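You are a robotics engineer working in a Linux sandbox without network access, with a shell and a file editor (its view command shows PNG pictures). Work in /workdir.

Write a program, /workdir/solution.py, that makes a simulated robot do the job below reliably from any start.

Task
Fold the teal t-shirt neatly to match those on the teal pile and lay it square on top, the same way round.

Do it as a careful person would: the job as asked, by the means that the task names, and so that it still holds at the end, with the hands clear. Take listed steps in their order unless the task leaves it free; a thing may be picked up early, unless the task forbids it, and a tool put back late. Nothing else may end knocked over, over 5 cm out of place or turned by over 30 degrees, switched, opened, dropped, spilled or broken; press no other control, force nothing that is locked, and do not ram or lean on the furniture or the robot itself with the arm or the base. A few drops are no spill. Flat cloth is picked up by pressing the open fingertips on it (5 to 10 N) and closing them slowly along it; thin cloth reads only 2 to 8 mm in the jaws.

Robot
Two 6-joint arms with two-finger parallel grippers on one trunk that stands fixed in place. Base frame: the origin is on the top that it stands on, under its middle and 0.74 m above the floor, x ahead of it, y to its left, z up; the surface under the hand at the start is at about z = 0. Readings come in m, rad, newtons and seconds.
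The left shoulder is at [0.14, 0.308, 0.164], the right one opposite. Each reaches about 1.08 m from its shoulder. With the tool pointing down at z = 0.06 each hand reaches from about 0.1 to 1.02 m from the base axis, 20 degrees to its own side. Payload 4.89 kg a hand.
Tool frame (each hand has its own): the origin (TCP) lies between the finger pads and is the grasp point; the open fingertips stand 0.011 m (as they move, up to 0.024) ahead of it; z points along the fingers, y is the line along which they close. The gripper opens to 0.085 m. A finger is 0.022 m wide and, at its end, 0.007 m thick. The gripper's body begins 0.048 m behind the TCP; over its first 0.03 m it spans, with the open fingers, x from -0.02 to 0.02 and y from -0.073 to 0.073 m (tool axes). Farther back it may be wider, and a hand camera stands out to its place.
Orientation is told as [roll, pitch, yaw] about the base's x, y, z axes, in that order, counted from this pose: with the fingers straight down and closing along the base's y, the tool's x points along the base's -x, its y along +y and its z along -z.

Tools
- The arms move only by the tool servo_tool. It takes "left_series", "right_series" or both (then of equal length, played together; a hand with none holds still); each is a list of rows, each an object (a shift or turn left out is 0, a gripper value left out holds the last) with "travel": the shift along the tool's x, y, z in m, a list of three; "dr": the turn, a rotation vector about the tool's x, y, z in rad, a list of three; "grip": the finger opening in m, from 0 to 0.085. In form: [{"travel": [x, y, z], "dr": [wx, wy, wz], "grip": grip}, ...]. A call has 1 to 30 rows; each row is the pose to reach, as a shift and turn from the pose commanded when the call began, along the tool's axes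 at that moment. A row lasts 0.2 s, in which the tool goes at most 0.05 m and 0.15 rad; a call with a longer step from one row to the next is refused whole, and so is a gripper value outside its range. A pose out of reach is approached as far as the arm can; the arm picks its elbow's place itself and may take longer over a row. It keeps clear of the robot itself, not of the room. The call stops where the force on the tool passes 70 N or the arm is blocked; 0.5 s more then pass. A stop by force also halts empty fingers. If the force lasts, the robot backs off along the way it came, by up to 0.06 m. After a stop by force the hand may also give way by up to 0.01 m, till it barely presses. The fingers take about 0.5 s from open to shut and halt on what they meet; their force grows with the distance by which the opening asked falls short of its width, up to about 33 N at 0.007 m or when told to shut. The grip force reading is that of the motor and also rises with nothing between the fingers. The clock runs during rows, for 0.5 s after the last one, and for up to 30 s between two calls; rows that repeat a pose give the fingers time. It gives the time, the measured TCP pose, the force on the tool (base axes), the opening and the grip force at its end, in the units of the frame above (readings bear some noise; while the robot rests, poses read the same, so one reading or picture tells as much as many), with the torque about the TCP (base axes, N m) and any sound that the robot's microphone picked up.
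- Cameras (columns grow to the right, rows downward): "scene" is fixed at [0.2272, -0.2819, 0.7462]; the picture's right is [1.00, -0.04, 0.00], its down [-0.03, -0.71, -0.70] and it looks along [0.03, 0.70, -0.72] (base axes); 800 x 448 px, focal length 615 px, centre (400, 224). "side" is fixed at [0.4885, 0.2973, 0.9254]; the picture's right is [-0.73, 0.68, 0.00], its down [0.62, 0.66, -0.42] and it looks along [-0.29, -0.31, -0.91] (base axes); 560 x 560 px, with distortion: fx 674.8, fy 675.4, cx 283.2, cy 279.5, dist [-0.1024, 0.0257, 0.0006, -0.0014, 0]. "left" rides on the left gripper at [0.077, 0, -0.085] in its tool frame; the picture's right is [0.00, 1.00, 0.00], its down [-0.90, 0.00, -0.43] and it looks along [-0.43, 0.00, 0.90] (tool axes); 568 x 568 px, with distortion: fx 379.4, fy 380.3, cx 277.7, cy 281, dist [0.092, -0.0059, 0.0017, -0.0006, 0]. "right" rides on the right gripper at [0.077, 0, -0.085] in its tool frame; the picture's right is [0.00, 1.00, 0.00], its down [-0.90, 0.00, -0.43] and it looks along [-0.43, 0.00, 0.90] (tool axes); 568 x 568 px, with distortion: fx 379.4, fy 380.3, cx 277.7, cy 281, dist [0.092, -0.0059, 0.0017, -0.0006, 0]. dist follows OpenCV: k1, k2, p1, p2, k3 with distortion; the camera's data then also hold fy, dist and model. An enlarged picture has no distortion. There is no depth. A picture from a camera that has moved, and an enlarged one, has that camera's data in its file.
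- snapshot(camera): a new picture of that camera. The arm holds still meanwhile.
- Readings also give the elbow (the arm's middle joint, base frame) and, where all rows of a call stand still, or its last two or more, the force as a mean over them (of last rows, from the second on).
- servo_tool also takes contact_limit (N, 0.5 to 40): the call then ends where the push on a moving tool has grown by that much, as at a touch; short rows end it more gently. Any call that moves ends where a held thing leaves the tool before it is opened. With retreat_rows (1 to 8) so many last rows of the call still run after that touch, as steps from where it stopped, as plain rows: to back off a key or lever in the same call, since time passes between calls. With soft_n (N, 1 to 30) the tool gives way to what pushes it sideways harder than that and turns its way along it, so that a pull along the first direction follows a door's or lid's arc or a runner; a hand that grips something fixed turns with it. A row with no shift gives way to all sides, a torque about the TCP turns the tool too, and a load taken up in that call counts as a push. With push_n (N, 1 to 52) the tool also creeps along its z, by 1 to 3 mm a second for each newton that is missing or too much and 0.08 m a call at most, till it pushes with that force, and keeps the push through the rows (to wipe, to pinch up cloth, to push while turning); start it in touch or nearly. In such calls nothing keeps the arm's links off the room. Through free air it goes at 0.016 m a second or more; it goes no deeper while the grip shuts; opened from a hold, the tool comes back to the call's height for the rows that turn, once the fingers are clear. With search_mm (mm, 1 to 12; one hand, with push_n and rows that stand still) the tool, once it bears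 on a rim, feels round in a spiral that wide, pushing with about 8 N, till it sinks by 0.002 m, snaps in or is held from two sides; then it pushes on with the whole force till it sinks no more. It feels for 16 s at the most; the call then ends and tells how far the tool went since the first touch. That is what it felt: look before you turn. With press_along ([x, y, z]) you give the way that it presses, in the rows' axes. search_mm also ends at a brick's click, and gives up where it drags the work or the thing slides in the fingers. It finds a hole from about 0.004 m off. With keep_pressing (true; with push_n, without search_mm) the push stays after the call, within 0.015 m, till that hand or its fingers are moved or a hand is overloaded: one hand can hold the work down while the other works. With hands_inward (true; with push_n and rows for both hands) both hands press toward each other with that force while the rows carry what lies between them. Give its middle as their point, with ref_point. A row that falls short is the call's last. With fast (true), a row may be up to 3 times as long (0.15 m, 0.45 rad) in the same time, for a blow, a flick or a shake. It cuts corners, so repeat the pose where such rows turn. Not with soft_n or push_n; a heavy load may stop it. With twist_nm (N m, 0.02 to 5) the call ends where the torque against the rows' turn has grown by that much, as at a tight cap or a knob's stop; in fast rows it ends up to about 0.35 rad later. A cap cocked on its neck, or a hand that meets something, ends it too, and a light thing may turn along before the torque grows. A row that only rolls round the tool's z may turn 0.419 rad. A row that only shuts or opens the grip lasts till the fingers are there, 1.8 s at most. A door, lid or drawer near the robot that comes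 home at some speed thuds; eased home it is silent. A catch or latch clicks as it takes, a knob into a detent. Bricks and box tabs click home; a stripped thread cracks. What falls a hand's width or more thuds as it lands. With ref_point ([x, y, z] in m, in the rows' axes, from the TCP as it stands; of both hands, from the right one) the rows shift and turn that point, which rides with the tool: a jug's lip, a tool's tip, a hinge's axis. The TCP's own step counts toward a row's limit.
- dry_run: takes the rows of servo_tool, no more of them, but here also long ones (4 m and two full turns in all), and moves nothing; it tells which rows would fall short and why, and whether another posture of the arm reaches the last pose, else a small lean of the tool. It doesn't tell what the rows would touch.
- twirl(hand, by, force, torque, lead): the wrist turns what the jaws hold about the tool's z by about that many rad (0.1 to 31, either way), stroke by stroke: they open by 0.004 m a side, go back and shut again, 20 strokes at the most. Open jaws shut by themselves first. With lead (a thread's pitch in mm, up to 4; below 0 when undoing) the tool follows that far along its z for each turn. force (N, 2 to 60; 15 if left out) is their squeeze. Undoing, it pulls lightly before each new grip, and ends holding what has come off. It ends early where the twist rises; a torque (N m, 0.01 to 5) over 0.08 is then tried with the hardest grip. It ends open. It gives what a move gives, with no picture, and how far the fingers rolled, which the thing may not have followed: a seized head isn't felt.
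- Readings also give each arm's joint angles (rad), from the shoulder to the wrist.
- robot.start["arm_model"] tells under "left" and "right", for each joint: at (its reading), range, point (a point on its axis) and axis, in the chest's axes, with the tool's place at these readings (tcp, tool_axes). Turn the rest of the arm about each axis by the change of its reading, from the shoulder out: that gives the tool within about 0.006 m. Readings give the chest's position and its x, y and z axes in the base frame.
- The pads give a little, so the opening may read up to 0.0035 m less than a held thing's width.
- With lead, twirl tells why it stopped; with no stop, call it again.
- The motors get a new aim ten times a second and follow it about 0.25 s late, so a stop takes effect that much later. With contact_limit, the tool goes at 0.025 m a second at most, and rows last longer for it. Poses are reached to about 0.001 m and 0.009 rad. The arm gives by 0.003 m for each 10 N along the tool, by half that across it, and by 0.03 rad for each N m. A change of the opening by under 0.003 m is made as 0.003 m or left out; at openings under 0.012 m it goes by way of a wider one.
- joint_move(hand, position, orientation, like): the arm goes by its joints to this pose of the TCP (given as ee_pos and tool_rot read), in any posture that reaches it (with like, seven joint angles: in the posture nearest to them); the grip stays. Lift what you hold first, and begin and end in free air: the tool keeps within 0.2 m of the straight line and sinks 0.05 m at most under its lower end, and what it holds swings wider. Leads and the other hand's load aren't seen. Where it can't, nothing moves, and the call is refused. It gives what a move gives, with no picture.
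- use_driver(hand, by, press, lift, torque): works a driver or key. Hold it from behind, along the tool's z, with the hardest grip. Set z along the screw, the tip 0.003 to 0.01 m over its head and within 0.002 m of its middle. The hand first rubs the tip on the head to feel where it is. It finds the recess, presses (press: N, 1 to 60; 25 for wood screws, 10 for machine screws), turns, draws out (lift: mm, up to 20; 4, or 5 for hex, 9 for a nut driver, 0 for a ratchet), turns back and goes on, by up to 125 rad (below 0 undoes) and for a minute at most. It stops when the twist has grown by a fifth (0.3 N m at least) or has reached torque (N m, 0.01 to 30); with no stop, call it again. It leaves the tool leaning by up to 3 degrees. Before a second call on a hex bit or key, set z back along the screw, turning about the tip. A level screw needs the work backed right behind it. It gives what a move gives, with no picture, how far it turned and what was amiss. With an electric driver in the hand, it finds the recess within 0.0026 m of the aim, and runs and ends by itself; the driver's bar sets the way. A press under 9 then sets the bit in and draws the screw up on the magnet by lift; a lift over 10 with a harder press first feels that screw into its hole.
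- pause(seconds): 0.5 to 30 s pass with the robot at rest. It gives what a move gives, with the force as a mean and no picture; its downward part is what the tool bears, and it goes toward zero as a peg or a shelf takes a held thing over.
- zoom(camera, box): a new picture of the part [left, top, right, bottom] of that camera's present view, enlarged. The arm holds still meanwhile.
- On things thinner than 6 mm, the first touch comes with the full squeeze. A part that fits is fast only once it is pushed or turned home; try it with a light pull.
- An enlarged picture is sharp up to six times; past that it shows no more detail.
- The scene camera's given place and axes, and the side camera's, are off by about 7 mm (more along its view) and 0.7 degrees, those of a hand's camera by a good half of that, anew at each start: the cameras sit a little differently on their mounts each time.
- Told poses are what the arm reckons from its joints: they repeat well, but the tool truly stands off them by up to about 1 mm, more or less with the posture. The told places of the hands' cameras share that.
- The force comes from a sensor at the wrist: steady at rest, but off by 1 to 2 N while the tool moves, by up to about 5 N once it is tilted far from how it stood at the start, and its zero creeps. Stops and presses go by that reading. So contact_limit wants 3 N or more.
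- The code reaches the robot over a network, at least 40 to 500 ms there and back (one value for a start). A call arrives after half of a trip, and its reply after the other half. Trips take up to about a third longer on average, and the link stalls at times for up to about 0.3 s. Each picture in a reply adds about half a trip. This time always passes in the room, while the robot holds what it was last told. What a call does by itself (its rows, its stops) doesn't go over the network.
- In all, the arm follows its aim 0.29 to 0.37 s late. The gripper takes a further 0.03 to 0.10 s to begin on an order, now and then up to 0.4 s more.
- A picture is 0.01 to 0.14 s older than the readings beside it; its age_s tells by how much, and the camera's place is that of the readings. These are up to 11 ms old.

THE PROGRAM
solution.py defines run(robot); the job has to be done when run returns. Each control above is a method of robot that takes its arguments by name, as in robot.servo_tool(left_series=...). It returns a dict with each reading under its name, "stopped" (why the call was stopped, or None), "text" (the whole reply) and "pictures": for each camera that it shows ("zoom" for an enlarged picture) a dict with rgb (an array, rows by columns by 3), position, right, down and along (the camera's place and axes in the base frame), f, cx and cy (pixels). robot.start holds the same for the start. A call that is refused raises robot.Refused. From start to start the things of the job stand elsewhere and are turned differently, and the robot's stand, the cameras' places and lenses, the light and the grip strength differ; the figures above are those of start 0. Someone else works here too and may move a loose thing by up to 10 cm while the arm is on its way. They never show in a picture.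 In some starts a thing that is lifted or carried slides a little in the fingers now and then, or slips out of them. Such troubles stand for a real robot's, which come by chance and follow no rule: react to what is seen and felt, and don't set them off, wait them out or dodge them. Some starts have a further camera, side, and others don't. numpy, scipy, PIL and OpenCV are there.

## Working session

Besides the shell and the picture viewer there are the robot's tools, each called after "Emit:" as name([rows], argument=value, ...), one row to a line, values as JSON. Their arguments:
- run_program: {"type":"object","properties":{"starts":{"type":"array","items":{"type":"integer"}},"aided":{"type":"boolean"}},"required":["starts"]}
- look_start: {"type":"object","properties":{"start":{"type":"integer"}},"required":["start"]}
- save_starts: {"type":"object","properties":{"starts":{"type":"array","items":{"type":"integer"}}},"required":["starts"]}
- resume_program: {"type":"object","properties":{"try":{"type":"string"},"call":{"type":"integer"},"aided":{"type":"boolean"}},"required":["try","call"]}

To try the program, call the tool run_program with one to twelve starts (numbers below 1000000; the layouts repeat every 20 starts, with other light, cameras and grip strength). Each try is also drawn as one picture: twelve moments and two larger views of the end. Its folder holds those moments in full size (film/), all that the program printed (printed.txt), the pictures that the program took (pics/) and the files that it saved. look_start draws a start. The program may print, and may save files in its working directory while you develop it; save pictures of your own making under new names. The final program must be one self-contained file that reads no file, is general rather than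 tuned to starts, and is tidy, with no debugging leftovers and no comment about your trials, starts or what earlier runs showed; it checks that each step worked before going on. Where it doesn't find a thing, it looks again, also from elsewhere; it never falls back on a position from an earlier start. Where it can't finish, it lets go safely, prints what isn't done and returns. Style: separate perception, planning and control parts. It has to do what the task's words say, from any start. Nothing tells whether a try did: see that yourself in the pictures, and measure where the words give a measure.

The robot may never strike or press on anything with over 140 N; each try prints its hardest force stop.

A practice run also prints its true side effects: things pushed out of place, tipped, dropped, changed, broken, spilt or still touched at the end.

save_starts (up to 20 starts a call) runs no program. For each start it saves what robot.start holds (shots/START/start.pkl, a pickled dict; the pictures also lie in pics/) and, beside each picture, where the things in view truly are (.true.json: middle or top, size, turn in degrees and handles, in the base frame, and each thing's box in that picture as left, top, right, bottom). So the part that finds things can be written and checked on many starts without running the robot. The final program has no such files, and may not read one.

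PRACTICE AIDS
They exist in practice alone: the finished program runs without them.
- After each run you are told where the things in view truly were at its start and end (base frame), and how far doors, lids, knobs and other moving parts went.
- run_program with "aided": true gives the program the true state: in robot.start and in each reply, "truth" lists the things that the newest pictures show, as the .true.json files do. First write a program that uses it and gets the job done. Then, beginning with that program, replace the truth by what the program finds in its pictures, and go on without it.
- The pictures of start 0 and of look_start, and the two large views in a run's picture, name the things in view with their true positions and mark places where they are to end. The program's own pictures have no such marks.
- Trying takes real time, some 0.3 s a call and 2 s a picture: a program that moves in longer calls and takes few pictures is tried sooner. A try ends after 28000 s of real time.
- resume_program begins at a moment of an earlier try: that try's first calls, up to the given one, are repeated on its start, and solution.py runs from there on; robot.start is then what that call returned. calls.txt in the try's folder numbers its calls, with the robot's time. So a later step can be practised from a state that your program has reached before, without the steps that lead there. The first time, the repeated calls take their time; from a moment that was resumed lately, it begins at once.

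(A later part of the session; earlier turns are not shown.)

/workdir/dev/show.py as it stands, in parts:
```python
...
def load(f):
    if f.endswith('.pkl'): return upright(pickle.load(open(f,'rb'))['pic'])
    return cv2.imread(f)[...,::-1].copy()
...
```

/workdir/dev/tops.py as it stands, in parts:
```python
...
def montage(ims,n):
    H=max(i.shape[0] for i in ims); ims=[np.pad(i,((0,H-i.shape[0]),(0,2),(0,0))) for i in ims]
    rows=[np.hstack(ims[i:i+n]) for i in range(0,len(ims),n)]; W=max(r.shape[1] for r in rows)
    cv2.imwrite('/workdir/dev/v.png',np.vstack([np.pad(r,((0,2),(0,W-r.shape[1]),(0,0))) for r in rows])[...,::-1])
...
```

Emit:
run_program(starts=[1215,1203,1209,1217,1310,1305,1314,1308,1415,1416,1412,1401], aided=true)

```text
start 1215: the program ran to its end; ended at 25 s after 29 calls; force stops 0; side effects: none; picture: runs/019_start1215/film.png
truly, at the start (base frame, m): teal t-shirt middle [0.361, 0.245, 0.026], its own corners (two of the hem, then the upper outer ends) [[0.312, 0.211, 0.006], [0.328, 0.263, 0.002], [0.378, 0.214, 0.001], [0.33, 0.388, 0.007]], the middle of its top edge [0.393, 0.291, 0.002], 20% lying open
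truly, at the end (base frame, m): teal t-shirt middle [0.361, 0.245, 0.026], its own corners (two of the hem, then the upper outer ends) [[0.312, 0.211, 0.006], [0.328, 0.263, 0.002], [0.378, 0.214, 0.001], [0.33, 0.388, 0.007]], the middle of its top edge [0.393, 0.291, 0.002], 20% lying open
Letting go and looking again: stopped in row 1 (left hand): the arm was blocked (arm near the other arm); the commanded pose is now the measured one
Letting go and looking again: stopped in row 1 (left hand): the arm was blocked (arm near the other arm); the commanded pose is now the measured one
Letting go and looking again: stopped in row 1 (left hand): the arm was blocked (arm near the other arm); the commanded pose is now the measured one
abort too many setbacks

start 1203: the program ran to its end; ended at 164 s after 95 calls; force stops 0; side effects: none; picture: runs/019_start1203/film.png
truly, at the start (base frame, m): teal t-shirt middle [0.242, 0.289, 0.026], its own corners (two of the hem, then the upper outer ends) [[0.183, 0.288, 0.006], [0.225, 0.322, 0.002], [0.239, 0.254, 0.001], [0.295, 0.425, 0.007]], the middle of its top edge [0.294, 0.31, 0.002], 21% lying open; folded teal t-shirt middle [0.276, -0.252, 0.031], turned -80.0 degrees; folded teal t-shirt middle [0.29, -0.25, 0.01], turned -82.0 degrees
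truly, at the end (base frame, m): teal t-shirt middle [0.264, -0.253, 0.054], its own corners (two of the hem, then the upper outer ends) [[0.385, -0.189, 0.054], [0.388, -0.263, 0.06], [0.238, -0.213, 0.068], [0.273, -0.298, 0.047]], the middle of its top edge [0.355, -0.238, 0.047], 27% lying open
The shirt lies folded on the pile.

start 1209: the program ran to its end; ended at 174 s after 87 calls; force stops 0; side effects: none; picture: runs/019_start1209/film.png
truly, at the start (base frame, m): teal t-shirt middle [0.271, 0.184, 0.026], its own corners (two of the hem, then the upper outer ends) [[0.213, 0.169, 0.006], [0.245, 0.212, 0.002], [0.276, 0.15, 0.001], [0.289, 0.329, 0.007]], the middle of its top edge [0.315, 0.217, 0.002], 20% lying open
truly, at the end (base frame, m): teal t-shirt middle [0.313, -0.35, 0.053], its own corners (two of the hem, then the upper outer ends) [[0.432, -0.358, 0.051], [0.397, -0.438, 0.047], [0.321, -0.303, 0.065], [0.315, -0.392, 0.046]], the middle of its top edge [0.405, -0.395, 0.053], 28% lying open
The shirt lies folded on the pile.

start 1217: the program ran to its end; ended at 171 s after 94 calls; force stops 0; side effects: none; picture: runs/019_start1217/film.png
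truly, at the start (base frame, m): teal t-shirt middle [0.294, 0.248, 0.026], its own corners (two of the hem, then the upper outer ends) [[0.236, 0.235, 0.006], [0.27, 0.277, 0.002], [0.298, 0.214, 0.001], [0.318, 0.392, 0.007]], the middle of its top edge [0.34, 0.279, 0.002], 21% lying open; folded teal t-shirt middle [0.22, -0.141, 0.031], turned -107.0 degrees; folded teal t-shirt middle [0.227, -0.152, 0.01], turned -109.0 degrees
truly, at the end (base frame, m): teal t-shirt middle [0.212, -0.133, 0.053], its own corners (two of the hem, then the upper outer ends) [[0.356, -0.099, 0.061], [0.3, -0.218, 0.065], [0.216, -0.087, 0.053], [0.202, -0.181, 0.047]], the middle of its top edge [0.314, -0.155, 0.049], 29% lying open
The shirt lies folded on the pile.

start 1310: the program ran to its end; ended at 195 s after 100 calls; force stops 0; side effects: none; picture: runs/019_start1310/film.png
truly, at the start (base frame, m): teal t-shirt middle [0.27, 0.218, 0.026], its own corners (two of the hem, then the upper outer ends) [[0.218, 0.188, 0.006], [0.238, 0.238, 0.002], [0.284, 0.186, 0.001], [0.249, 0.362, 0.007]], the middle of its top edge [0.304, 0.261, 0.002], 20% lying open; folded teal t-shirt middle [0.216, -0.146, 0.031], turned -84.0 degrees; folded teal t-shirt middle [0.23, -0.149, 0.01], turned -87.0 degrees
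truly, at the end (base frame, m): teal t-shirt middle [0.206, -0.147, 0.054], its own corners (two of the hem, then the upper outer ends) [[0.325, -0.066, 0.056], [0.314, -0.16, 0.047], [0.198, -0.1, 0.063], [0.217, -0.197, 0.05]], the middle of its top edge [0.303, -0.127, 0.049], 27% lying open
The shirt lies folded on the pile.

start 1305: the program ran to its end; ended at 177 s after 99 calls; force stops 0; side effects: none; picture: runs/019_start1305/film.png
truly, at the start (base frame, m): teal t-shirt middle [0.272, 0.06, 0.026], its own corners (two of the hem, then the upper outer ends) [[0.214, 0.048, 0.006], [0.248, 0.089, 0.002], [0.276, 0.026, 0.001], [0.298, 0.204, 0.007]], the middle of its top edge [0.319, 0.091, 0.002], 20% lying open
truly, at the end (base frame, m): teal t-shirt middle [0.292, -0.409, 0.052], its own corners (two of the hem, then the upper outer ends) [[0.423, -0.352, 0.061], [0.415, -0.454, 0.051], [0.258, -0.37, 0.055], [0.29, -0.443, 0.046]], the middle of its top edge [0.388, -0.408, 0.047], 29% lying open
The shirt lies folded on the pile.

start 1314: the program ran to its end; ended at 148 s after 85 calls; force stops 0; side effects: none; picture: runs/019_start1314/film.png
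truly, at the start (base frame, m): teal t-shirt middle [0.278, 0.147, 0.026], its own corners (two of the hem, then the upper outer ends) [[0.223, 0.123, 0.006], [0.249, 0.171, 0.002], [0.288, 0.114, 0.001], [0.274, 0.293, 0.007]], the middle of its top edge [0.317, 0.186, 0.002], 20% lying open; folded teal t-shirt middle [0.304, -0.284, 0.031], turned -109.0 degrees
truly, at the end (base frame, m): teal t-shirt middle [0.296, -0.284, 0.054], its own corners (two of the hem, then the upper outer ends) [[0.418, -0.257, 0.054], [0.404, -0.357, 0.056], [0.296, -0.235, 0.064], [0.299, -0.311, 0.049]], the middle of its top edge [0.388, -0.319, 0.049], 27% lying open; folded teal t-shirt middle [0.304, -0.284, 0.031], turned -109.0 degrees; folded teal t-shirt middle [0.311, -0.294, 0.01], turned -111.0 degrees
The shirt lies folded on the pile.
abort stopped in row 6 (left hand): the held thing left the tool; the commanded pose is now the measured one

start 1308: the program ran to its end; ended at 181 s after 100 calls; force stops 0; side effects: none; picture: runs/019_start1308/film.png
truly, at the start (base frame, m): teal t-shirt middle [0.292, 0.252, 0.026], its own corners (two of the hem, then the upper outer ends) [[0.25, 0.211, 0.006], [0.257, 0.264, 0.002], [0.314, 0.225, 0.001], [0.238, 0.388, 0.007]], the middle of its top edge [0.316, 0.303, 0.002], 21% lying open; folded teal t-shirt middle [0.222, -0.179, 0.031], turned -100.0 degrees; folded teal t-shirt middle [0.23, -0.195, 0.01], turned -102.0 degrees
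truly, at the end (base frame, m): teal t-shirt middle [0.214, -0.178, 0.052], its own corners (two of the hem, then the upper outer ends) [[0.343, -0.134, 0.06], [0.335, -0.238, 0.055], [0.216, -0.128, 0.056], [0.222, -0.223, 0.047]], the middle of its top edge [0.32, -0.199, 0.058], 28% lying open
The shirt lies folded on the pile.

start 1415: the program ran to its end; ended at 176 s after 91 calls; force stops 0; side effects: none; picture: runs/019_start1415/film.png
truly, at the start (base frame, m): teal t-shirt middle [0.361, 0.245, 0.026], its own corners (two of the hem, then the upper outer ends) [[0.312, 0.211, 0.006], [0.328, 0.263, 0.002], [0.378, 0.214, 0.001], [0.33, 0.388, 0.007]], the middle of its top edge [0.393, 0.291, 0.002], 20% lying open
truly, at the end (base frame, m): teal t-shirt middle [0.183, -0.199, 0.055], its own corners (two of the hem, then the upper outer ends) [[0.261, -0.088, 0.056], [0.309, -0.191, 0.048], [0.138, -0.179, 0.065], [0.211, -0.221, 0.047]], the middle of its top edge [0.275, -0.159, 0.056], 28% lying open; folded teal t-shirt middle [0.185, -0.202, 0.031], turned -68.0 degrees; folded teal t-shirt middle [0.198, -0.202, 0.01], turned -71.0 degrees
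The shirt lies folded on the pile.
abort stopped in row 26 (right hand): the held thing left the tool; the commanded pose is now the measured one

start 1416: the program ran to its end; ended at 178 s after 92 calls; force stops 0; side effects: none; picture: runs/019_start1416/film.png
truly, at the start (base frame, m): teal t-shirt middle [0.247, 0.272, 0.026], its own corners (two of the hem, then the upper outer ends) [[0.188, 0.266, 0.006], [0.227, 0.303, 0.002], [0.247, 0.237, 0.001], [0.288, 0.412, 0.007]], the middle of its top edge [0.297, 0.297, 0.002], 20% lying open; folded teal t-shirt middle [0.285, -0.274, 0.031], turned -64.0 degrees
truly, at the end (base frame, m): teal t-shirt middle [0.277, -0.277, 0.054], its own corners (two of the hem, then the upper outer ends) [[0.361, -0.181, 0.066], [0.388, -0.254, 0.06], [0.247, -0.247, 0.072], [0.311, -0.304, 0.046]], the middle of its top edge [0.364, -0.236, 0.048], 28% lying open
The shirt lies folded on the pile.

start 1412: the program ran to its end; ended at 185 s after 91 calls; force stops 0; side effects: none; picture: runs/019_start1412/film.png
truly, at the start (base frame, m): teal t-shirt middle [0.233, 0.065, 0.026], its own corners (two of the hem, then the upper outer ends) [[0.173, 0.062, 0.006], [0.214, 0.097, 0.002], [0.23, 0.03, 0.001], [0.282, 0.202, 0.007]], the middle of its top edge [0.283, 0.087, 0.002], 20% lying open
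truly, at the end (base frame, m): teal t-shirt middle [0.339, -0.399, 0.054], its own corners (two of the hem, then the upper outer ends) [[0.468, -0.389, 0.051], [0.444, -0.48, 0.061], [0.341, -0.349, 0.063], [0.341, -0.448, 0.046]], the middle of its top edge [0.439, -0.421, 0.049], 27% lying open
The shirt lies folded on the pile.

start 1401: the program ran to its end; ended at 164 s after 88 calls; force stops 0; side effects: none; picture: runs/019_start1401/film.png
truly, at the start (base frame, m): teal t-shirt middle [0.298, 0.238, 0.026], its own corners (two of the hem, then the upper outer ends) [[0.24, 0.224, 0.006], [0.273, 0.266, 0.002], [0.302, 0.204, 0.001], [0.317, 0.383, 0.007]], the middle of its top edge [0.343, 0.27, 0.002], 21% lying open
truly, at the end (base frame, m): teal t-shirt middle [0.271, -0.278, 0.055], its own corners (two of the hem, then the upper outer ends) [[0.364, -0.19, 0.051], [0.383, -0.278, 0.048], [0.245, -0.231, 0.072], [0.298, -0.311, 0.051]], the middle of its top edge [0.369, -0.245, 0.05], 27% lying open
The shirt lies folded on the pile.
```

```bash
cd /workdir; cut -c1-330 runs/019_start1215/log.txt | head -70; tail -8 runs/019_start1314/log.txt | cut -c1-330;  tail -8 runs/019_start1415/log.txt | cut -c1-330
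```

```text
start 1215 {'tmax': 400, 'setbacks': 2, 'peek': False, 'why': 0.004, 'PACKET_GRIP': (0.08, 0.056), 'STROKE': 0.055, 'HEM_SHORT': 0.046, 'HEM_Z': 0.03, 'PATS': (1.5707963267948966, 0.06, 0.05, (0.025, 0.08), 0.009)} 06:33:07
wall 0.734
[1 servo] 3s n4 sim 1.8 t=1.8 l [0.576,0.253,0.208] [0.0,0.1,0.9] F[-0.8,0.3,0.0] o0.0851 r [0.576,-0.146,0.208] [0.0,0.1,0.9] F[0.5,0.3,-0.1] o0.0851
[2 snaps] 2s cal {centre: [0.361,0.245,0.026],top_z: 0.08,own_corners: [[0.312,0.211,0.006],[0.328,0.263,0.002],[0.378,0.214,0.001],[0.33,0.388,0.007]],lies_open: 0.2,neck: [0.393,0.291,0.002]}
[3 snaps] 4s cal {centre: [0.361,0.245,0.026],top_z: 0.08,own_corners: [[0.312,0.211,0.006],[0.328,0.263,0.002],[0.378,0.214,0.001],[0.33,0.388,0.007]],lies_open: 0.2,neck: [0.393,0.291,0.002]}
[4 servo] 3s n4 sim 2.3 t=4.1 l [0.611,0.2,0.464] [0.0,0.0,-0.0] F[-0.7,0.5,-0.9] o0.0851 r [0.61,-0.201,0.464] [0.0,-0.0,0.0] F[0.2,-0.1,-0.1] o0.0851
[5 snaps] 2s cal {centre: [0.361,0.245,0.026],top_z: 0.08,own_corners: [[0.312,0.211,0.006],[0.328,0.263,0.002],[0.378,0.214,0.001],[0.33,0.388,0.007]],lies_open: 0.2,neck: [0.393,0.291,0.002]}
[6 snaps] 2s cal {centre: [0.361,0.245,0.026],top_z: 0.08,own_corners: [[0.312,0.211,0.006],[0.328,0.263,0.002],[0.378,0.214,0.001],[0.33,0.388,0.007]],lies_open: 0.2,neck: [0.393,0.291,0.002]}
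[7 servo] 3s n4 sim 2.3 t=6.4 l [0.576,0.146,0.268] [0.0,0.1,-0.9] F[0.3,0.2,0.6] o0.0851 r [0.576,-0.253,0.269] [0.0,0.1,-0.9] F[0.2,0.3,0.3] o0.0851
[8 snaps] 3s cal {centre: [0.361,0.245,0.026],top_z: 0.08,own_corners: [[0.312,0.211,0.006],[0.328,0.263,0.002],[0.378,0.214,0.001],[0.33,0.388,0.007]],lies_open: 0.2,neck: [0.393,0.291,0.002]}
[9 snaps] 2s cal {centre: [0.361,0.245,0.026],top_z: 0.08,own_corners: [[0.312,0.211,0.006],[0.328,0.263,0.002],[0.378,0.214,0.001],[0.33,0.388,0.007]],lies_open: 0.2,neck: [0.393,0.291,0.002]}
  # offsets [-2.257, -1.011, -0.918, -0.121, -5.949, 6.648] [1.102, 0.981, -7.68, 1.441, 0.188, 0.882] wall 0.734
[10 servo] 4s n5 sim 3.3 t=9.7 l [0.418,0.2,0.563] [0.0,0.2,0.0] F[-0.9,-0.3,0.3] o0.0851 r [0.383,-0.276,0.563] [0.0,0.2,0.0] F[0.4,0.1,-0.1] o0.0851
[11 snaps] 3s pile {centre: [0.361,0.245,0.026],top_z: 0.08,own_corners: [[0.312,0.211,0.006],[0.328,0.263,0.002],[0.378,0.214,0.001],[0.33,0.388,0.007]],lies_open: 0.2,neck: [0.393,0.291,0.002]}
[12 servo] 2s n2 sim 1.7 t=11.4 l [0.418,0.2,0.563] [0.0,0.2,-0.0] F[-0.7,-0.4,0.3] o0.0851 r [0.383,-0.276,0.563] [0.0,0.2,0.0] F[0.8,0.3,0.1] o0.0851
[13 snaps] 2s pile {centre: [0.361,0.245,0.026],top_z: 0.08,own_corners: [[0.312,0.211,0.006],[0.328,0.263,0.002],[0.378,0.214,0.001],[0.33,0.388,0.007]],lies_open: 0.2,neck: [0.393,0.291,0.002]}
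[14 servo] 3s n3 sim 1.9 t=13.3 l [0.348,-0.0,0.568] [0.0,0.1,-0.0] F[0.0,0.4,0.4] o0.0851 r [0.383,-0.476,0.563] [0.0,0.2,0.0] F[0.6,0.3,0.3] o0.0851
[15 snaps] 2s pile {centre: [0.361,0.245,0.026],top_z: 0.08,own_corners: [[0.312,0.211,0.006],[0.328,0.263,0.002],[0.378,0.214,0.001],[0.33,0.388,0.007]],lies_open: 0.2,neck: [0.393,0.291,0.002]}
[16 servo] 3s n5 sim 2.4 t=15.7 l [0.418,0.4,0.563] [-0.0,0.2,-0.0] F[-0.8,0.3,0.1] o0.0851 r [0.383,-0.075,0.563] [-0.0,0.2,0.0] F[0.8,0.0,-0.2] o0.0851
[17 snaps] 2s pile {centre: [0.361,0.245,0.026],top_z: 0.08,own_corners: [[0.312,0.211,0.006],[0.328,0.263,0.002],[0.378,0.214,0.001],[0.33,0.388,0.007]],lies_open: 0.2,neck: [0.393,0.291,0.002]}
[18 snaps] 2s shirt0 {centre: [0.361,0.245,0.026],top_z: 0.08,own_corners: [[0.312,0.211,0.006],[0.328,0.263,0.002],[0.378,0.214,0.001],[0.33,0.388,0.007]],lies_open: 0.2,neck: [0.393,0.291,0.002]}
[19 servo] 3s n4 sim 2.7 t=18.4 l [0.498,0.2,0.567] [0.0,0.1,-0.0] F[-0.7,0.6,0.5] o0.0851 r [0.301,0.209,0.426] [0.0,0.1,-0.4] F[0.3,-0.1,0.1] o0.0851
[20 snaps] 3s pile {centre: [0.361,0.245,0.026],top_z: 0.08,own_corners: [[0.312,0.211,0.006],[0.328,0.263,0.002],[0.378,0.214,0.001],[0.33,0.388,0.007]],lies_open: 0.2,neck: [0.393,0.291,0.002]}
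[21 snaps] 2s shirt0 {centre: [0.361,0.245,0.026],top_z: 0.08,own_corners: [[0.312,0.211,0.006],[0.328,0.263,0.002],[0.378,0.214,0.001],[0.33,0.388,0.007]],lies_open: 0.2,neck: [0.393,0.291,0.002]}
[22 dry_r] 2s left hand would fall short: row 6, 7 (row 6: the arm would meet the other arm; short by 0.006 m and 0.017 rad; no clear posture reaches the last pose from here) | right hand would fall short: row 1, 7 (
  plan look cost 1372 margin 0.002 () cpu 3.1
      why left 0-2/7 [0.47, 0.1, 0.53, 0.0, -0.4, 0.0, 0.08] room 0.110 slack 0.73 wall 0.243 pile 0.477(9) between -0.048 (9,10)
      why left 5-6/7 [0.34, -0.14, 0.41, 0.0, 0.0, 0.0, 0.08] room 0.112 slack 0.75 wall 0.300 pile 0.405(9) between -0.017 (7,4)
      why right 0-2/7 [0.4, 0.2, 0.46, 0.0, 1.2, -0.7, 0.08] room 0.032 slack 0.21 wall 0.105 pile 0.405(10) between -0.046 (10,9)
      why right 5-6/7 [0.4, 0.2, 0.46, -0.0, 1.1, -0.7, 0.08] room 0.041 slack 0.27 wall 0.114 pile 0.409(9) between -0.015 (4,7)
[23 servo] 3s n9 sim 2.3 t=20.7 l [0.498,0.2,0.568] [0.0,0.1,-0.0] F[-0.4,0.1,0.4] o0.0851 r [0.309,0.209,0.429] [0.0,0.3,-0.4] F[-0.1,0.5,-0.1] o0.0851
     !! left hand out of reach, approached as far as the arm can: row 1 (row 1: the arm would meet the other arm; short by 0.001 m and 0.052 rad)
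     !! right hand out of reach, approached as far as the arm can: row 1 (row 1: the arm would meet the other arm; short by 0.011 m and 0.209 rad)
[24 servo] 2s n8 sim 1.0 t=21.7 l [0.498,0.2,0.568] [0.0,0.1,-0.0] F[-0.3,0.1,0.4] o0.0851 r [0.309,0.209,0.429] [0.0,0.3,-0.4] F[0.0,0.5,0.1] o0.0851
     !! left hand out of reach, approached as far as the arm can: row 1 (row 1: the arm would meet the other arm; short by 0.001 m and 0.105 rad)
     !! right hand out of reach, approached as far as the arm can: row 1 (row 1: the arm would meet the other arm; short by 0.033 m and 0.332 rad)
[25 servo] 2s n7 sim 0.7 t=22.4 l [0.498,0.2,0.568] [0.0,0.1,-0.0] F[-0.5,0.3,0.3] o0.0851 r [0.309,0.209,0.429] [0.0,0.3,-0.4] F[0.1,0.7,0.0] o0.0851
     !! STOP stopped in row 1 (left hand): the arm was blocked (arm near the other arm); the commanded pose is now the measured one
     !! left hand out of reach, approached as far as the arm can: row 1 (row 1: the arm would meet the other arm; short by 0.026 m and 0.122 rad)
     !! right hand out of reach, approached as far as the arm can: row 1 (row 1: the arm would meet the other arm; short by 0.027 m and 0.279 rad)
  # SETBACK stopped in row 1 (left hand): the arm was blocked (arm near the other arm); the commanded pose is now the measured one
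[26 servo] 2s n7 sim 0.9 t=23.3 l [0.498,0.2,0.568] [0.0,0.1,-0.0] F[-0.5,0.1,0.6] o0.0851 r [0.309,0.209,0.429] [0.0,0.3,-0.4] F[0.1,0.6,0.1] o0.0851
     !! STOP stopped in row 1 (left hand): the arm was blocked (arm near the other arm); the commanded pose is now the measured one
     !! left hand out of reach, approached as far as the arm can: row 1 (row 1: the arm would meet the other arm; short by 0.03 m and 0.244 rad)
     !! right hand out of reach, approached as far as the arm can: row 1 (row 1: the arm would meet the other arm; short by 0.006 m and 0.122 rad)
  # SETBACK stopped in row 1 (left hand): the arm was blocked (arm near the other arm); the commanded pose is now the measured one
[27 servo] 2s n7 sim 0.9 t=24.2 l [0.498,0.2,0.568] [0.0,0.1,-0.0] F[-0.6,0.2,0.3] o0.0851 r [0.309,0.209,0.429] [0.0,0.3,-0.4] F[0.2,0.5,0.1] o0.0851
     !! STOP stopped in row 1 (left hand): the arm was blocked (arm near the other arm); the commanded pose is now the measured one
     !! left hand out of reach, approached as far as the arm can: row 1 (row 1: the arm would meet the other arm; short by 0.03 m and 0.244 rad)
     !! right hand out of reach, approached as far as the arm can: row 1 (row 1: the arm would meet the other arm; short by 0.006 m and 0.122 rad)
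  # SETBACK stopped in row 1 (left hand): the arm was blocked (arm near the other arm); the commanded pose is now the measured one
ABORT too many setbacks
[28 snaps] 3s fail {centre: [0.361,0.245,0.026],top_z: 0.08,own_corners: [[0.312,0.211,0.006],[0.328,0.263,0.002],[0.378,0.214,0.001],[0.33,0.388,0.007]],lies_open: 0.2,neck: [0.393,0.291,0.002]}
[29 snaps] 2s fail {centre: [0.361,0.245,0.026],top_z: 0.08,own_corners: [[0.312,0.211,0.006],[0.328,0.263,0.002],[0.378,0.214,0.001],[0.33,0.388,0.007]],lies_open: 0.2,neck: [0.393,0.291,0.002]}
[81 dry_r] 1s every row is in reach
  plan pat cost 46 margin 0.015 ('left',1,1) cpu 25.7
[82 servo] 55s n24 sim 7.3 t=146.1 l [0.288,-0.345,0.07] [-0.0,0.1,-0.3] F[-2.1,0.0,10.5] o0.048 r [0.35,-0.372,0.612] [-0.0,-0.8,-1.0] F[0.5,-0.4,2.0] o0.0851
[83 servo] 25s n23 sim 1.7 t=147.8 l [0.246,-0.331,0.108] [0.0,0.1,-0.3] F[-0.4,-0.4,0.3] o0.0499 r [0.349,-0.372,0.612] [-0.0,-0.9,-1.0] F[0.3,-0.5,3.1] o0.0851
     !! STOP stopped in row 6 (left hand): the held thing left the tool; the commanded pose is now the measured one
ABORT stopped in row 6 (left hand): the held thing left the tool; the commanded pose is now the measured one
[84 snaps] 3s fail {centre: [0.296,-0.284,0.054],top_z: 0.087,own_corners: [[0.418,-0.257,0.054],[0.404,-0.357,0.056],[0.296,-0.235,0.064],[0.299,-0.311,0.049]],lies_open: 0.27,neck: [0.388,-0.319,0.049]}
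[85 snaps] 3s fail {centre: [0.296,-0.284,0.054],top_z: 0.087,own_corners: [[0.418,-0.257,0.054],[0.404,-0.357,0.056],[0.296,-0.235,0.064],[0.299,-0.311,0.049]],lies_open: 0.27,neck: [0.388,-0.319,0.049]}
[87 snaps] 2s oblique {centre: [0.183,-0.198,0.056],top_z: 0.085,own_corners: [[0.261,-0.087,0.055],[0.309,-0.19,0.049],[0.138,-0.178,0.065],[0.211,-0.22,0.047]],lies_open: 0.27,neck: [0.274,-0.158,0.057]}
[88 dry_r] 1s every row is in reach
  plan pat cost 32 margin 0.013 ('right',0,1) cpu 25.9
[89 servo] 66s n26 sim 7.2 t=174.9 l [0.496,0.472,0.56] [-0.0,-0.4,-0.0] F[0.1,-0.2,0.1] o0.0852 r [0.165,-0.28,0.147] [-0.0,0.5,1.9] F[-0.2,-2.6,0.7] o0.0597
     !! STOP stopped in row 26 (right hand): the held thing left the tool; the commanded pose is now the measured one
ABORT stopped in row 26 (right hand): the held thing left the tool; the commanded pose is now the measured one
[90 snaps] 3s fail {centre: [0.183,-0.199,0.055],top_z: 0.084,own_corners: [[0.261,-0.088,0.056],[0.309,-0.191,0.048],[0.138,-0.179,0.065],[0.211,-0.221,0.047]],lies_open: 0.28,neck: [0.275,-0.159,0.056]}
[91 snaps] 2s fail {centre: [0.183,-0.199,0.055],top_z: 0.084,own_corners: [[0.261,-0.088,0.056],[0.309,-0.191,0.048],[0.138,-0.179,0.065],[0.211,-0.221,0.047]],lies_open: 0.28,neck: [0.275,-0.159,0.056]}
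```

View /workdir/runs/019_start1215/film.png

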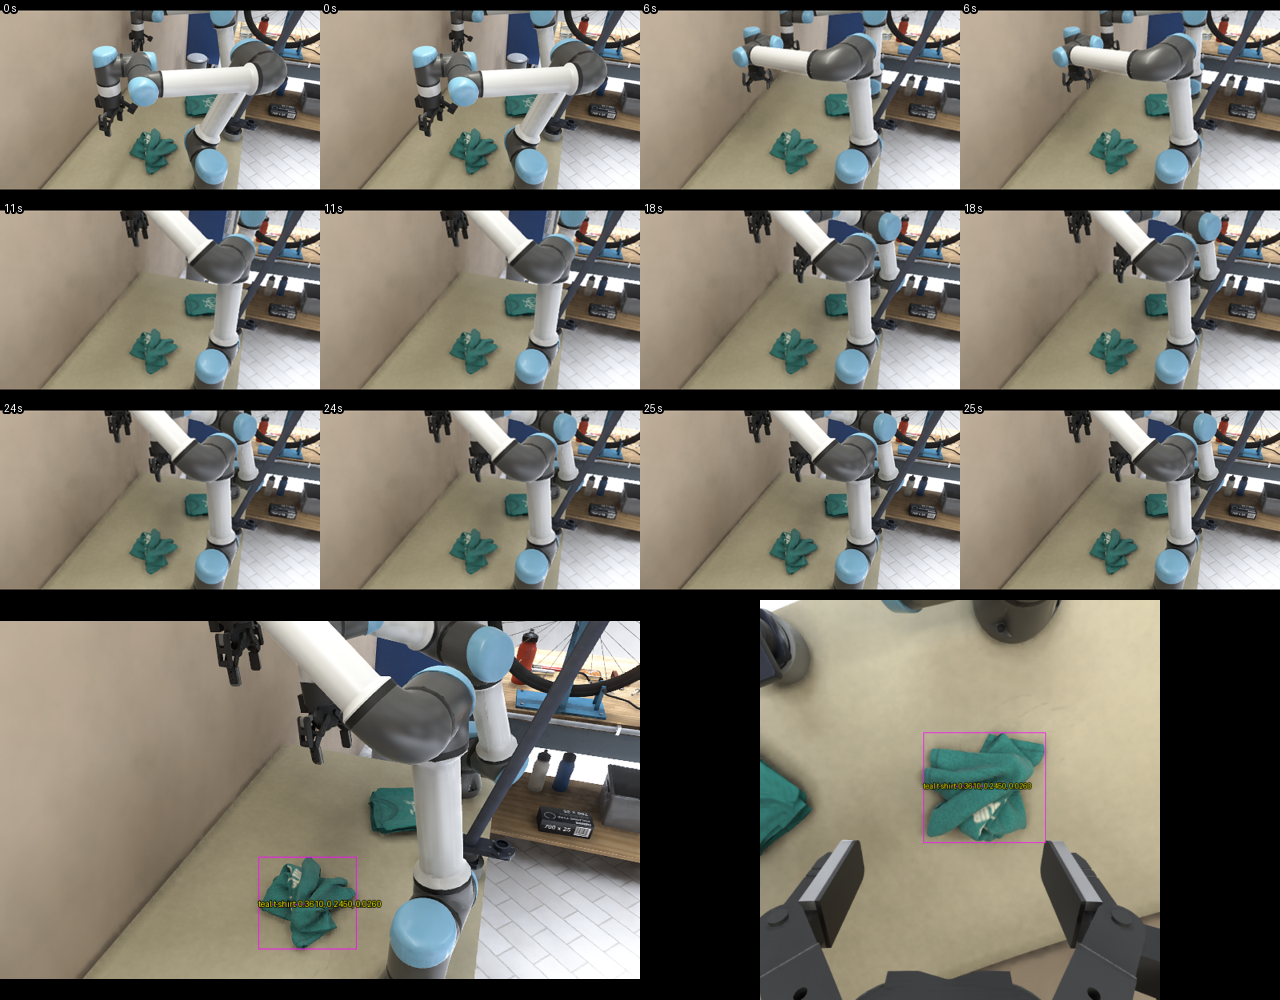

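```bash
cd /workdir; cat dev/src/vision.py dev/src/shapes.py
```

```text
from basics import *
# ======================================================================================================
# Perception: cameras
# ======================================================================================================


class View:
    """A picture with its camera; offset corrects the camera's mounting (shift, turn in its own axes)."""

    def __init__(self, picture, offset=np.zeros(6)):
        self.rgb = picture["rgb"]
        told = np.array([picture["right"], picture["down"], picture["along"]], float).T
        self.origin = np.array(picture["position"]) + told @ offset[:3]
        self.axes = told @ Rotation.from_rotvec(offset[3:]).as_matrix()
        self.matrix = np.array([[picture["f"], 0, picture["cx"]],
                                [0, picture.get("fy", picture["f"]), picture["cy"]], [0, 0, 1.0]])
        self.distortion = np.array(picture.get("dist", np.zeros(5)), float)

    def project(self, points):
        local = (points - self.origin) @ self.axes
        depth = np.maximum(local[..., 2], 1e-3)
        u, v = np.clip(local[..., 0] / depth, -2, 2), np.clip(local[..., 1] / depth, -2, 2)
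        k1, k2, p1, p2, _ = self.distortion
        r2 = u * u + v * v
        gain = 1 + k1 * r2 + k2 * r2 * r2
        bent = u * gain + 2 * p1 * u * v + p2 * (r2 + 2 * u * u), v * gain + 2 * p2 * u * v + p1 * (r2 + 2 * v * v)
        return np.stack(bent, -1) * np.diag(self.matrix)[:2] + self.matrix[:2, 2]

    def on_table(self, pixels):
        flat = cv2.undistortPoints(np.asarray(pixels, float).reshape(-1, 1, 2), self.matrix, self.distortion)[:, 0]
        rays = np.c_[flat, np.ones(len(flat))] @ self.axes.T
        return (self.origin - rays * self.origin[Z] / rays[:, Z:])[:, :2]

    def resampled(self, image, places, z):
        """What an image from this camera shows at a grid of places, and at which pixels."""
        pixels = self.project(np.dstack([places, np.full(places.shape[:2], z)])).astype(np.float32)
        return cv2.remap(image, pixels[..., 0], pixels[..., 1], cv2.INTER_LINEAR), pixels

    def unblocked(self):
        """Pixels of a hand camera that its open fingers leave free."""
        rows, columns = np.indices(self.rgb.shape[:2]) / len(self.rgb)
        return ~((rows > 0.595) & (np.abs(columns - 0.49) > 0.215)) & (rows < 0.93)


class TopMap:
    """A view redrawn on a level plane: rows run along the base's x, columns along its y."""

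    def __init__(self, view, z, low=(-0.1, -0.8), high=(0.9, 0.9), cell=0.002):
        self.view, self.z, self.low, self.cell = view, z, np.array(low, float), cell
        steps = np.arange(low[0], high[0], cell), np.arange(low[1], high[1], cell)
        self.places = np.stack(np.meshgrid(*steps, indexing="ij"), -1)
        self.rgb, self.pixels = view.resampled(view.rgb, self.places, z)
        free = view.unblocked().astype(np.uint8) * 255
        self.seen = cv2.remap(free, self.pixels[..., 0], self.pixels[..., 1], cv2.INTER_LINEAR) > 250

    def index(self, places):
        return (np.asarray(places) - self.low) / self.cell

    def sample(self, field, places):
        return ndimage.map_coordinates(field, np.moveaxis(self.index(places), -1, 0), order=1, mode="nearest")


def tealness(rgb):
    red, green, blue = np.moveaxis(cv2.GaussianBlur(rgb, (0, 0), 0.7).astype(np.float32), -1, 0)
    score = (np.minimum(green, 1.25 * blue) - red) / (green + red + 10)
    return np.where(blue < 1.12 * green + 2, score, 0)


def find_wall(views):
    """The x at which the table ends at the wall, as each view that shows it tells."""
    found = []
    for view in views:
        top = TopMap(view, 0.0, (0.5, -0.4), (0.9, 0.45))
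        usable = top.seen & ~ndimage.binary_dilation(tealness(top.rgb) > 0.1, iterations=10)
        change = np.abs(ndimage.gaussian_filter1d(np.log(top.rgb + 10.0), 1.5, axis=0, order=1)).sum(-1)
        profile = np.array([np.percentile(row[valid], 30) if valid.sum() > 30 else 0
                            for row, valid in zip(change, ndimage.binary_erosion(usable, iterations=5))])
        if profile.max() > 0.03:
            found.append(top.places[np.argmax(profile > 0.6 * profile.max()), 0, X])
    return found


class TableGrain:
    """The fine pattern of the bare table top in a view."""

    PATCH, REACH = 16, 12

    def __init__(self, view, wall):
        self.top = TopMap(view, 0.0, (0.1, -0.5), (wall + 0.01, 0.5))
        shade = np.log(self.top.rgb.astype(np.float32).mean(-1) + 10)
        fine = cv2.GaussianBlur(shade, (0, 0), 0.8) - cv2.GaussianBlur(shade, (0, 0), 2.5)
        plain = self.top.seen & (np.abs(fine) < 0.04) & (tealness(self.top.rgb) < 0.08)
        self.bare = ndimage.binary_erosion(plain, iterations=7)
        self.pattern = np.clip(fine, -0.012, 0.012) * self.bare

    def twins(self, other):
        """Pairs of pixels, of this view and the other, that show the same spot."""
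        half, rim, pairs = self.PATCH, self.PATCH + self.REACH, []
        shared = cv2.blur((self.bare & other.bare).astype(np.float32), (2 * half, 2 * half))
        for i, j in itertools.product(*(range(rim, count - rim, 20) for count in shared.shape)):
            if shared[i, j] < 0.85:
                continue
            scores = cv2.matchTemplate(other.pattern[i - rim:i + rim, j - rim:j + rim],
                                       self.pattern[i - half:i + half, j - half:j + half], cv2.TM_CCOEFF_NORMED)
            row, column = np.unravel_index(scores[1:-1, 1:-1].argmax(), np.subtract(scores.shape, 2))
            peak = scores[row:row + 3, column:column + 3]
            if peak[1, 1] > 0.35 and peak.argmax() == 4:
                finer = [(c - a) / (4 * b - 2 * a - 2 * c) for a, b, c in (peak[:, 1], peak[1])]
                place = self.top.places[i, j] + self.top.cell * (np.add((row, column), finer) + 1 - self.REACH)
                pairs.append((self.top.pixels[i, j], other.top.view.project(np.r_[place, 0])))
        return np.reshape(pairs, (-1, 2, 2))


def camera_offsets(shots, wall):
    """How each hand's camera sits on its mount, from (hand, picture) pairs that show the table."""
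    grains = [TableGrain(View(picture), wall) for _, picture in shots]
    twins = [(a, b, grains[a].twins(grains[b])) for a, b in itertools.combinations(range(len(shots)), 2)]

    def offsets(guess):
        return dict(zip(HANDS, guess.reshape(2, 6) * np.repeat([0.004, 0.005], 3)))

    def gaps(guess):
        views = [View(picture, offsets(guess)[hand]) for hand, picture in shots]
        return np.vstack([np.zeros((0, 2))] + [views[a].on_table(pairs[:, 0]) - views[b].on_table(pairs[:, 1])
                                               for a, b, pairs in twins if len(pairs)])

    guess, scale = np.zeros(12), 0.005
    for _ in range(6):
        guess = optimize.least_squares(lambda g: np.r_[g, np.ravel(gaps(g) / scale)], guess).x
        scale = np.hypot(np.linalg.norm(gaps(guess), axis=1, keepdims=True), 0.001)
    trusted = np.sum(scale < 0.002) >= 40
    return offsets(guess if trusted else np.zeros(12))
from vision import *
# ======================================================================================================
# Perception: cloth
# ======================================================================================================

Tip = namedtuple("Tip", "place angle")


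class Blob:
    """One patch of teal cloth in a top map."""

    def __init__(self, top, mask):
        self.top, self.mask = top, mask
        self.area = mask.sum() * top.cell ** 2
        self.centre = top.places[mask].mean(0)
        inner, outer = (cv2.distanceTransform(m.astype(np.uint8), cv2.DIST_L2, 5) for m in (mask, ~mask))
        self.depth = cv2.GaussianBlur(np.where(mask, inner - 0.5, 0.5 - outer) * top.cell, (0, 0), 1.0)
        contours = cv2.findContours(mask.astype(np.uint8), cv2.RETR_EXTERNAL, cv2.CHAIN_APPROX_NONE)[0]
        self.contour = max(contours, key=len)[:, 0, ::-1] * top.cell + top.low
        self.whole = (ndimage.binary_dilation(mask, iterations=2) & ~top.seen).sum() < 5

    def inside(self, places):
        """Signed distance from the outline, positive on the cloth."""
        return self.top.sample(self.depth, places)

    def edge(self, starts, way, reach=0.3):
        """How far one gets from places on the cloth along a direction before leaving it."""
        steps = np.arange(0, reach, 0.001)
        outside = self.inside(np.asarray(starts)[..., None, :] + steps[:, None] * way) < 0
        outside[..., -1] = True
        return steps[outside.argmax(-1)]

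    def surroundings(self, margin):
        """Eight places round the blob."""
        ways = direction(np.arange(8) * np.pi / 4).T
        return self.contour[(self.contour @ ways.T).argmax(0)] + margin * ways

    def hull(self):
        corners = cv2.convexHull(np.int32(np.round(self.top.index(self.contour)))[:, ::-1].copy())
        return Blob(self.top, cv2.fillConvexPoly(np.zeros(self.mask.shape, np.uint8), corners, 1) > 0)

    def box(self, angle):
        """The tightest rectangle, its d axis near a heading: the placement of its middle, and its size."""
        middle, _, degrees = cv2.minAreaRect(self.contour.astype(np.float32))
        box = Placement(middle, angle + wrap(4 * (np.radians(degrees) - angle)) / 4)
        size = np.ptp(box.local(self.contour), axis=0)
        box.score = self.area / size.prod()
        return box, size

    def _white(self):
        red = self.top.rgb[..., 0].astype(np.float32)
        return (self.depth > 0.008) & (red > 1.9 * np.median(red[self.mask]))

    def ink(self):
        """The middle of the white print on the shirt's chest, or None where it does not show."""
        places = self.top.places[self._white()]
        return places.mean(0) if len(places) * self.top.cell ** 2 > 0.0006 else None

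    def motif(self, pile, margin):
        """The print, blurred, where the pile's shirts have theirs; margin is in cells."""
        u, d = np.arange(-45 - margin, 45 + margin), np.arange(-25 - margin, 33 + margin)
        places = pile.world(np.stack(np.meshgrid(u, d, indexing="ij"), -1) * self.top.cell)
        return self.top.sample(cv2.GaussianBlur(self._white().astype(np.float32), (0, 0), 3), places)

    def tips(self):
        """Corners of the outline with their outward headings, the most protruding first."""
        span = int(0.041 / self.top.cell)
        middles = (np.roll(self.contour, span, 0) + np.roll(self.contour, -span, 0)) / 2
        sharpness = np.linalg.norm(self.contour - middles, axis=1) * (self.inside(middles) > 0)
        worth = np.linalg.norm(self.contour - self.centre, axis=1) + 2 * sharpness
        peaks = np.flatnonzero((worth == ndimage.maximum_filter1d(worth, 2 * span, mode="wrap")) & (sharpness > 0.008))
        return [Tip(self.contour[i], heading(self.contour[i] - middles[i])) for i in peaks[np.argsort(-worth[peaks])]]

    def fit(self, corners, spacing, near=None):
        """Lays a part of an outline, anticlockwise in (u, d), onto this one: anywhere, or near a placement."""
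        points = traced(corners, spacing)
        tangents = unit(np.gradient(points, axis=0))
        inward = tangents[:, ::-1] * (-1, 1)
        (u, d), wanted = np.vstack([points, points + 0.012 * inward]).T, np.repeat([0, 0.011], len(points))

        def errors(pose):
            cos, sin = np.cos(pose[..., 2, None]), np.sin(pose[..., 2, None])
            return self.inside(np.stack([d * cos - u * sin, d * sin + u * cos], -1) + pose[..., None, :2]) - wanted

        guesses = np.array([[*near.origin, near.angle]]) if near else self._guesses(points, tangents)
        guesses = guesses[np.argsort(np.minimum(np.abs(errors(guesses)), 0.02).sum(1))[:12]]
        poses = np.array([optimize.least_squares(errors, guess, loss="cauchy", f_scale=0.004, x_scale=(1, 1, 5),
                                                 max_nfev=25).x for guess in guesses])
        scores = np.exp(-(errors(poses) / 0.007) ** 2).mean(1)
        best = poses[scores.argmax()]
        return Placement(best[:2], best[2], float(scores.max()))

    def _guesses(self, points, tangents):
        """Poses that bring some of the points onto the outline, running along it."""
        places = self.contour[::3]
        along = np.roll(self.contour, -5, 0)[::3] - np.roll(self.contour, 5, 0)[::3]
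        guesses = []
        for index in np.linspace(2, len(points) - 3, 8).astype(int):
            (u, d), slope = points[index], heading(tangents[index, ::-1])
            for turn in np.arctan2(along[:, Y], along[:, X]) - slope + np.array([[0], [np.pi]]):
                shift = np.c_[d * np.cos(turn) - u * np.sin(turn), d * np.sin(turn) + u * np.cos(turn)]
                guesses.append(np.c_[places - shift, turn])
        return np.vstack(guesses)

    def mismatch(self, view, place):
        """Share of the surroundings of a place in which a close view contradicts this blob."""
        top = TopMap(view, self.top.z, place - 0.09, place + 0.09, 0.003)
        depth = self.inside(top.places)
        clear = top.seen & (top.pixels[..., 1] < 0.5 * len(view.rgb)) & (np.abs(depth) > 0.015)
        teal = tealness(top.rgb) > 0.5 * np.median(tealness(self.top.rgb)[self.mask])
        return (teal != (depth > 0))[clear].sum() / (clear.sum() + 50)


def teal_blobs(view, z, pile=None):
    """Teal patches at a height, the largest first; a pile that is given is left out."""
    top = TopMap(view, z)
    teal = tealness(top.rgb)
    if not (teal > 0.08).any():
        return []
    mask = top.seen & (teal > 0.5 * np.median(teal[teal > 0.08]))
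    if pile:
        mask &= ~covers(pile, top.places, 0.016)
    mask = cv2.medianBlur(mask.astype(np.uint8), 3)
    mask = cv2.morphologyEx(mask, cv2.MORPH_CLOSE, cv2.getStructuringElement(cv2.MORPH_ELLIPSE, (11, 11)))
    labels, count = ndimage.label(ndimage.binary_fill_holes(mask))
    sizes = np.bincount(labels.ravel(), minlength=count + 1)[1:] * top.cell ** 2
    return [Blob(top, labels == i + 1) for i in np.argsort(-sizes) if sizes[i] > 0.003]


class Pile(Placement):
    """The pile's top shirt: the origin lies in its middle, and d points away from the collar."""

    def __init__(self, blob):
        hull = blob.hull()
        box = hull.box(0.0)[0]
        box = hull.box(box.angle + heading(box.local(blob.ink())[::-1]))[0]
        super().__init__(box.origin, box.angle, min(box.score, blob.area / hull.area))
        self.motif = hull.motif(self, 0)


def find_pile(view):
    piles = [Pile(blob) for blob in teal_blobs(view, PILE_HEIGHT - 0.005)
             if blob.whole and blob.ink() is not None and np.abs(blob.box(0.0)[1] - FOLDED.mean()).max() < 0.07]
    return max((pile for pile in piles if pile.score > 0.8), key=lambda pile: pile.score, default=None)


def flat_tips(blob, other):
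    """Tips of a blob, those first that a view from elsewhere shows in the same place: they lie on the table."""
    others = np.array([tip.place for tip in other.tips()]).reshape(-1, 2)

    def worth(tip):
        parallax = np.linalg.norm(others - tip.place, axis=1).min(initial=0.05)
        return np.linalg.norm(tip.place - blob.centre) - 2 * max(parallax - 0.01, 0)

    return sorted(blob.tips(), key=worth, reverse=True)


class Corner:
    """A tip of the cloth. A single, untwisted hem corner is open: square, smooth, its seam on the right."""

    def __init__(self, blob, tip):
        corner = blob.fit([(0, 0.05), (0, 0), (0.05, 0)], 0.004, Placement(tip.place, tip.angle + 0.75 * np.pi))
        steps = np.arange(-0.01, 0.07, 0.001)
        places = corner.world(np.stack(np.meshgrid(steps, steps, indexing="ij"), -1))
        patch = blob.top.view.resampled(blob.top.view.rgb, places, blob.top.z)[0]
        shade = np.log(patch[..., 1:].mean(-1) + 5)
        dip = ndimage.gaussian_filter(shade, 3.5) - ndimage.gaussian_filter(shade, 0.8)
        self.square, self.creases = corner.score, np.percentile(np.abs(dip[32:62, 32:62]), 97)
        self.seams = dip[35:62, 20:32].mean(0).max(), dip[20:32, 35:62].mean(1).max()
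        self.open = self.square > 0.92 and self.seams[0] > max(1.6 * self.seams[1], 1.1 * self.creases)


class OpenSleeve:
    """A shirt whose collar and one sleeve are spread out: its placement and that sleeve's side."""

    def __init__(self, blob):
        fits = {side: blob.fit(sided(COLLAR + SLEEVE, side), 0.006) for side in (1, -1)}
        self.side = max(fits, key=lambda side: fits[side].score)
        self.shirt = fits[self.side]
        self.tip = Tip(self.shirt.world(sided([TIP], self.side))[0], self.shirt.angle + self.side * 1.3)
        self.found = self.shirt.score > 0.75


class OpenSide:
    """A shirt with one whole side spread out: its placements as told by collar, sleeve and hem corner."""

    PARTS = COLLAR + SLEEVE[:1], [(0.195, 0.065), TIP, (0.226, 0.195)], FLANK[:2] + [(0.09, LENGTH)]

    def __init__(self, blob, side):
        self.side = side
        self.shirt = blob.fit(sided(COLLAR + SLEEVE + FLANK, side), 0.008)
        self.collar, self.sleeve, self.hem = (blob.fit(sided(part, side), 0.004, self.shirt) for part in self.PARTS)
        span = np.linalg.norm(self.sleeve.world(sided([TIP], side)) - self.hem.world(sided([HEM], side)))
        self.found = self.shirt.score > 0.38 and min(self.sleeve.score, self.hem.score) > 0.7 and 0.3 < span < 0.41


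class FarCrease:
    """The folded edge opposite a shirt's open side 1, and whether the shirt is neatly folded there."""

    def __init__(self, blob, near):
        shirt, depths = near.shirt, np.linspace(0.07, LENGTH - 0.05, 15)
        reach = blob.edge(shirt.world(np.c_[0 * depths, depths]), -shirt.axes[0])
        slope, first = np.polyfit(depths, reach, 1)
        self.line = line = Placement(shirt.world((-first, 0)), shirt.angle - np.arctan(slope))
        collar, corner = line.local(near.collar.origin), line.local(near.hem.world(HEM))
        hem = blob.edge(line.world([(u, 0.3) for u in np.linspace(0.025, corner[0] - 0.025, 9)]), line.axes[1])
        self.errors = np.abs([np.abs(reach - first - slope * depths).max(), collar[0] - FOLDED[0] / 2,
                              corner[0] - FOLDED[0] / 2 - HEM[0], corner[1] - collar[1] - LENGTH, np.ptp(hem)])
        self.neat = near.collar.score > 0.7 and (self.errors < (0.015, 0.025, 0.04, 0.045, 0.045)).all()


class Bundle:
    """A shirt with both sides folded in, its collar to the right; box lies midway between those sides."""

    def __init__(self, blob):
        self.blob = blob
        box, self.size = blob.box(np.pi / 2)
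        depths = np.linspace(0.05 - self.size[1] / 2, self.size[1] / 2 - 0.025, 11)
        left, right = (blob.edge(box.world(np.c_[0 * depths, depths]), side * box.axes[0]) for side in (1, -1))
        slope, middle = np.polyfit(depths, (left - right) / 2, 1)
        self.box = Placement(box.world((middle, 0)), box.angle + np.arctan(slope), box.score)
        self.is_strip = self._measures((FOLDED[0] + 0.008, LENGTH + 0.005), (0.028, 0.04))
        self.is_packet = self._measures(FOLDED + (0.008, 0.012), 0.03)

    def _measures(self, size, tolerance):
        return self.box.score > 0.84 and (np.abs(self.size - size) < tolerance).all()

    def hem_corners(self):
        """The corners at the hem's end of a strip, in the axes of its box."""
        corners = []
        for side in (1, -1):
            u = side * self.blob.edge(self.box.world((0, self.size[1] / 2 - 0.05)), side * self.box.axes[0])
            corners.append(np.array([u, self.blob.edge(self.box.world((u - 0.03 * side, 0)), self.box.axes[1])]))
        return corners

    def shoulders(self, u):
        """How far the edge at the collar's end lies from the middle, u to either side."""
        return self.blob.edge(self.box.world([(u, 0), (-u, 0)]), -self.box.axes[1]).mean()


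class Piled:
    """What has been laid on the pile. It is neat if it keeps to the pile's edges and shows the same print."""

    def __init__(self, view, pile):
        self.overhang = self.likeness = 0.0
        for blob in teal_blobs(view, PILE_HEIGHT + 0.015):
            if blob.inside([pile.origin]) > 0:
                self.overhang = (np.abs(pile.local(blob.contour)) - FOLDED / 2).max()
                self.likeness = cv2.matchTemplate(blob.hull().motif(pile, 16), pile.motif, cv2.TM_CCOEFF_NORMED).max()
        self.neat = self.overhang < 0.035 and self.likeness > 0.75
```

```bash
cd /workdir; python - <<'E'
import sys; sys.path[:0]=['/workdir/dev','/workdir/dev/src']
from evalrun import *
ims=[]
for f in sorted(glob.glob('runs/019_start1215/*pile.pkl'))[1:]:
    d=pickle.load(open(f,'rb')); ims.append(d['pic']['rgb'].copy())
montage(ims,4)
E
```

```text
(no output)
```

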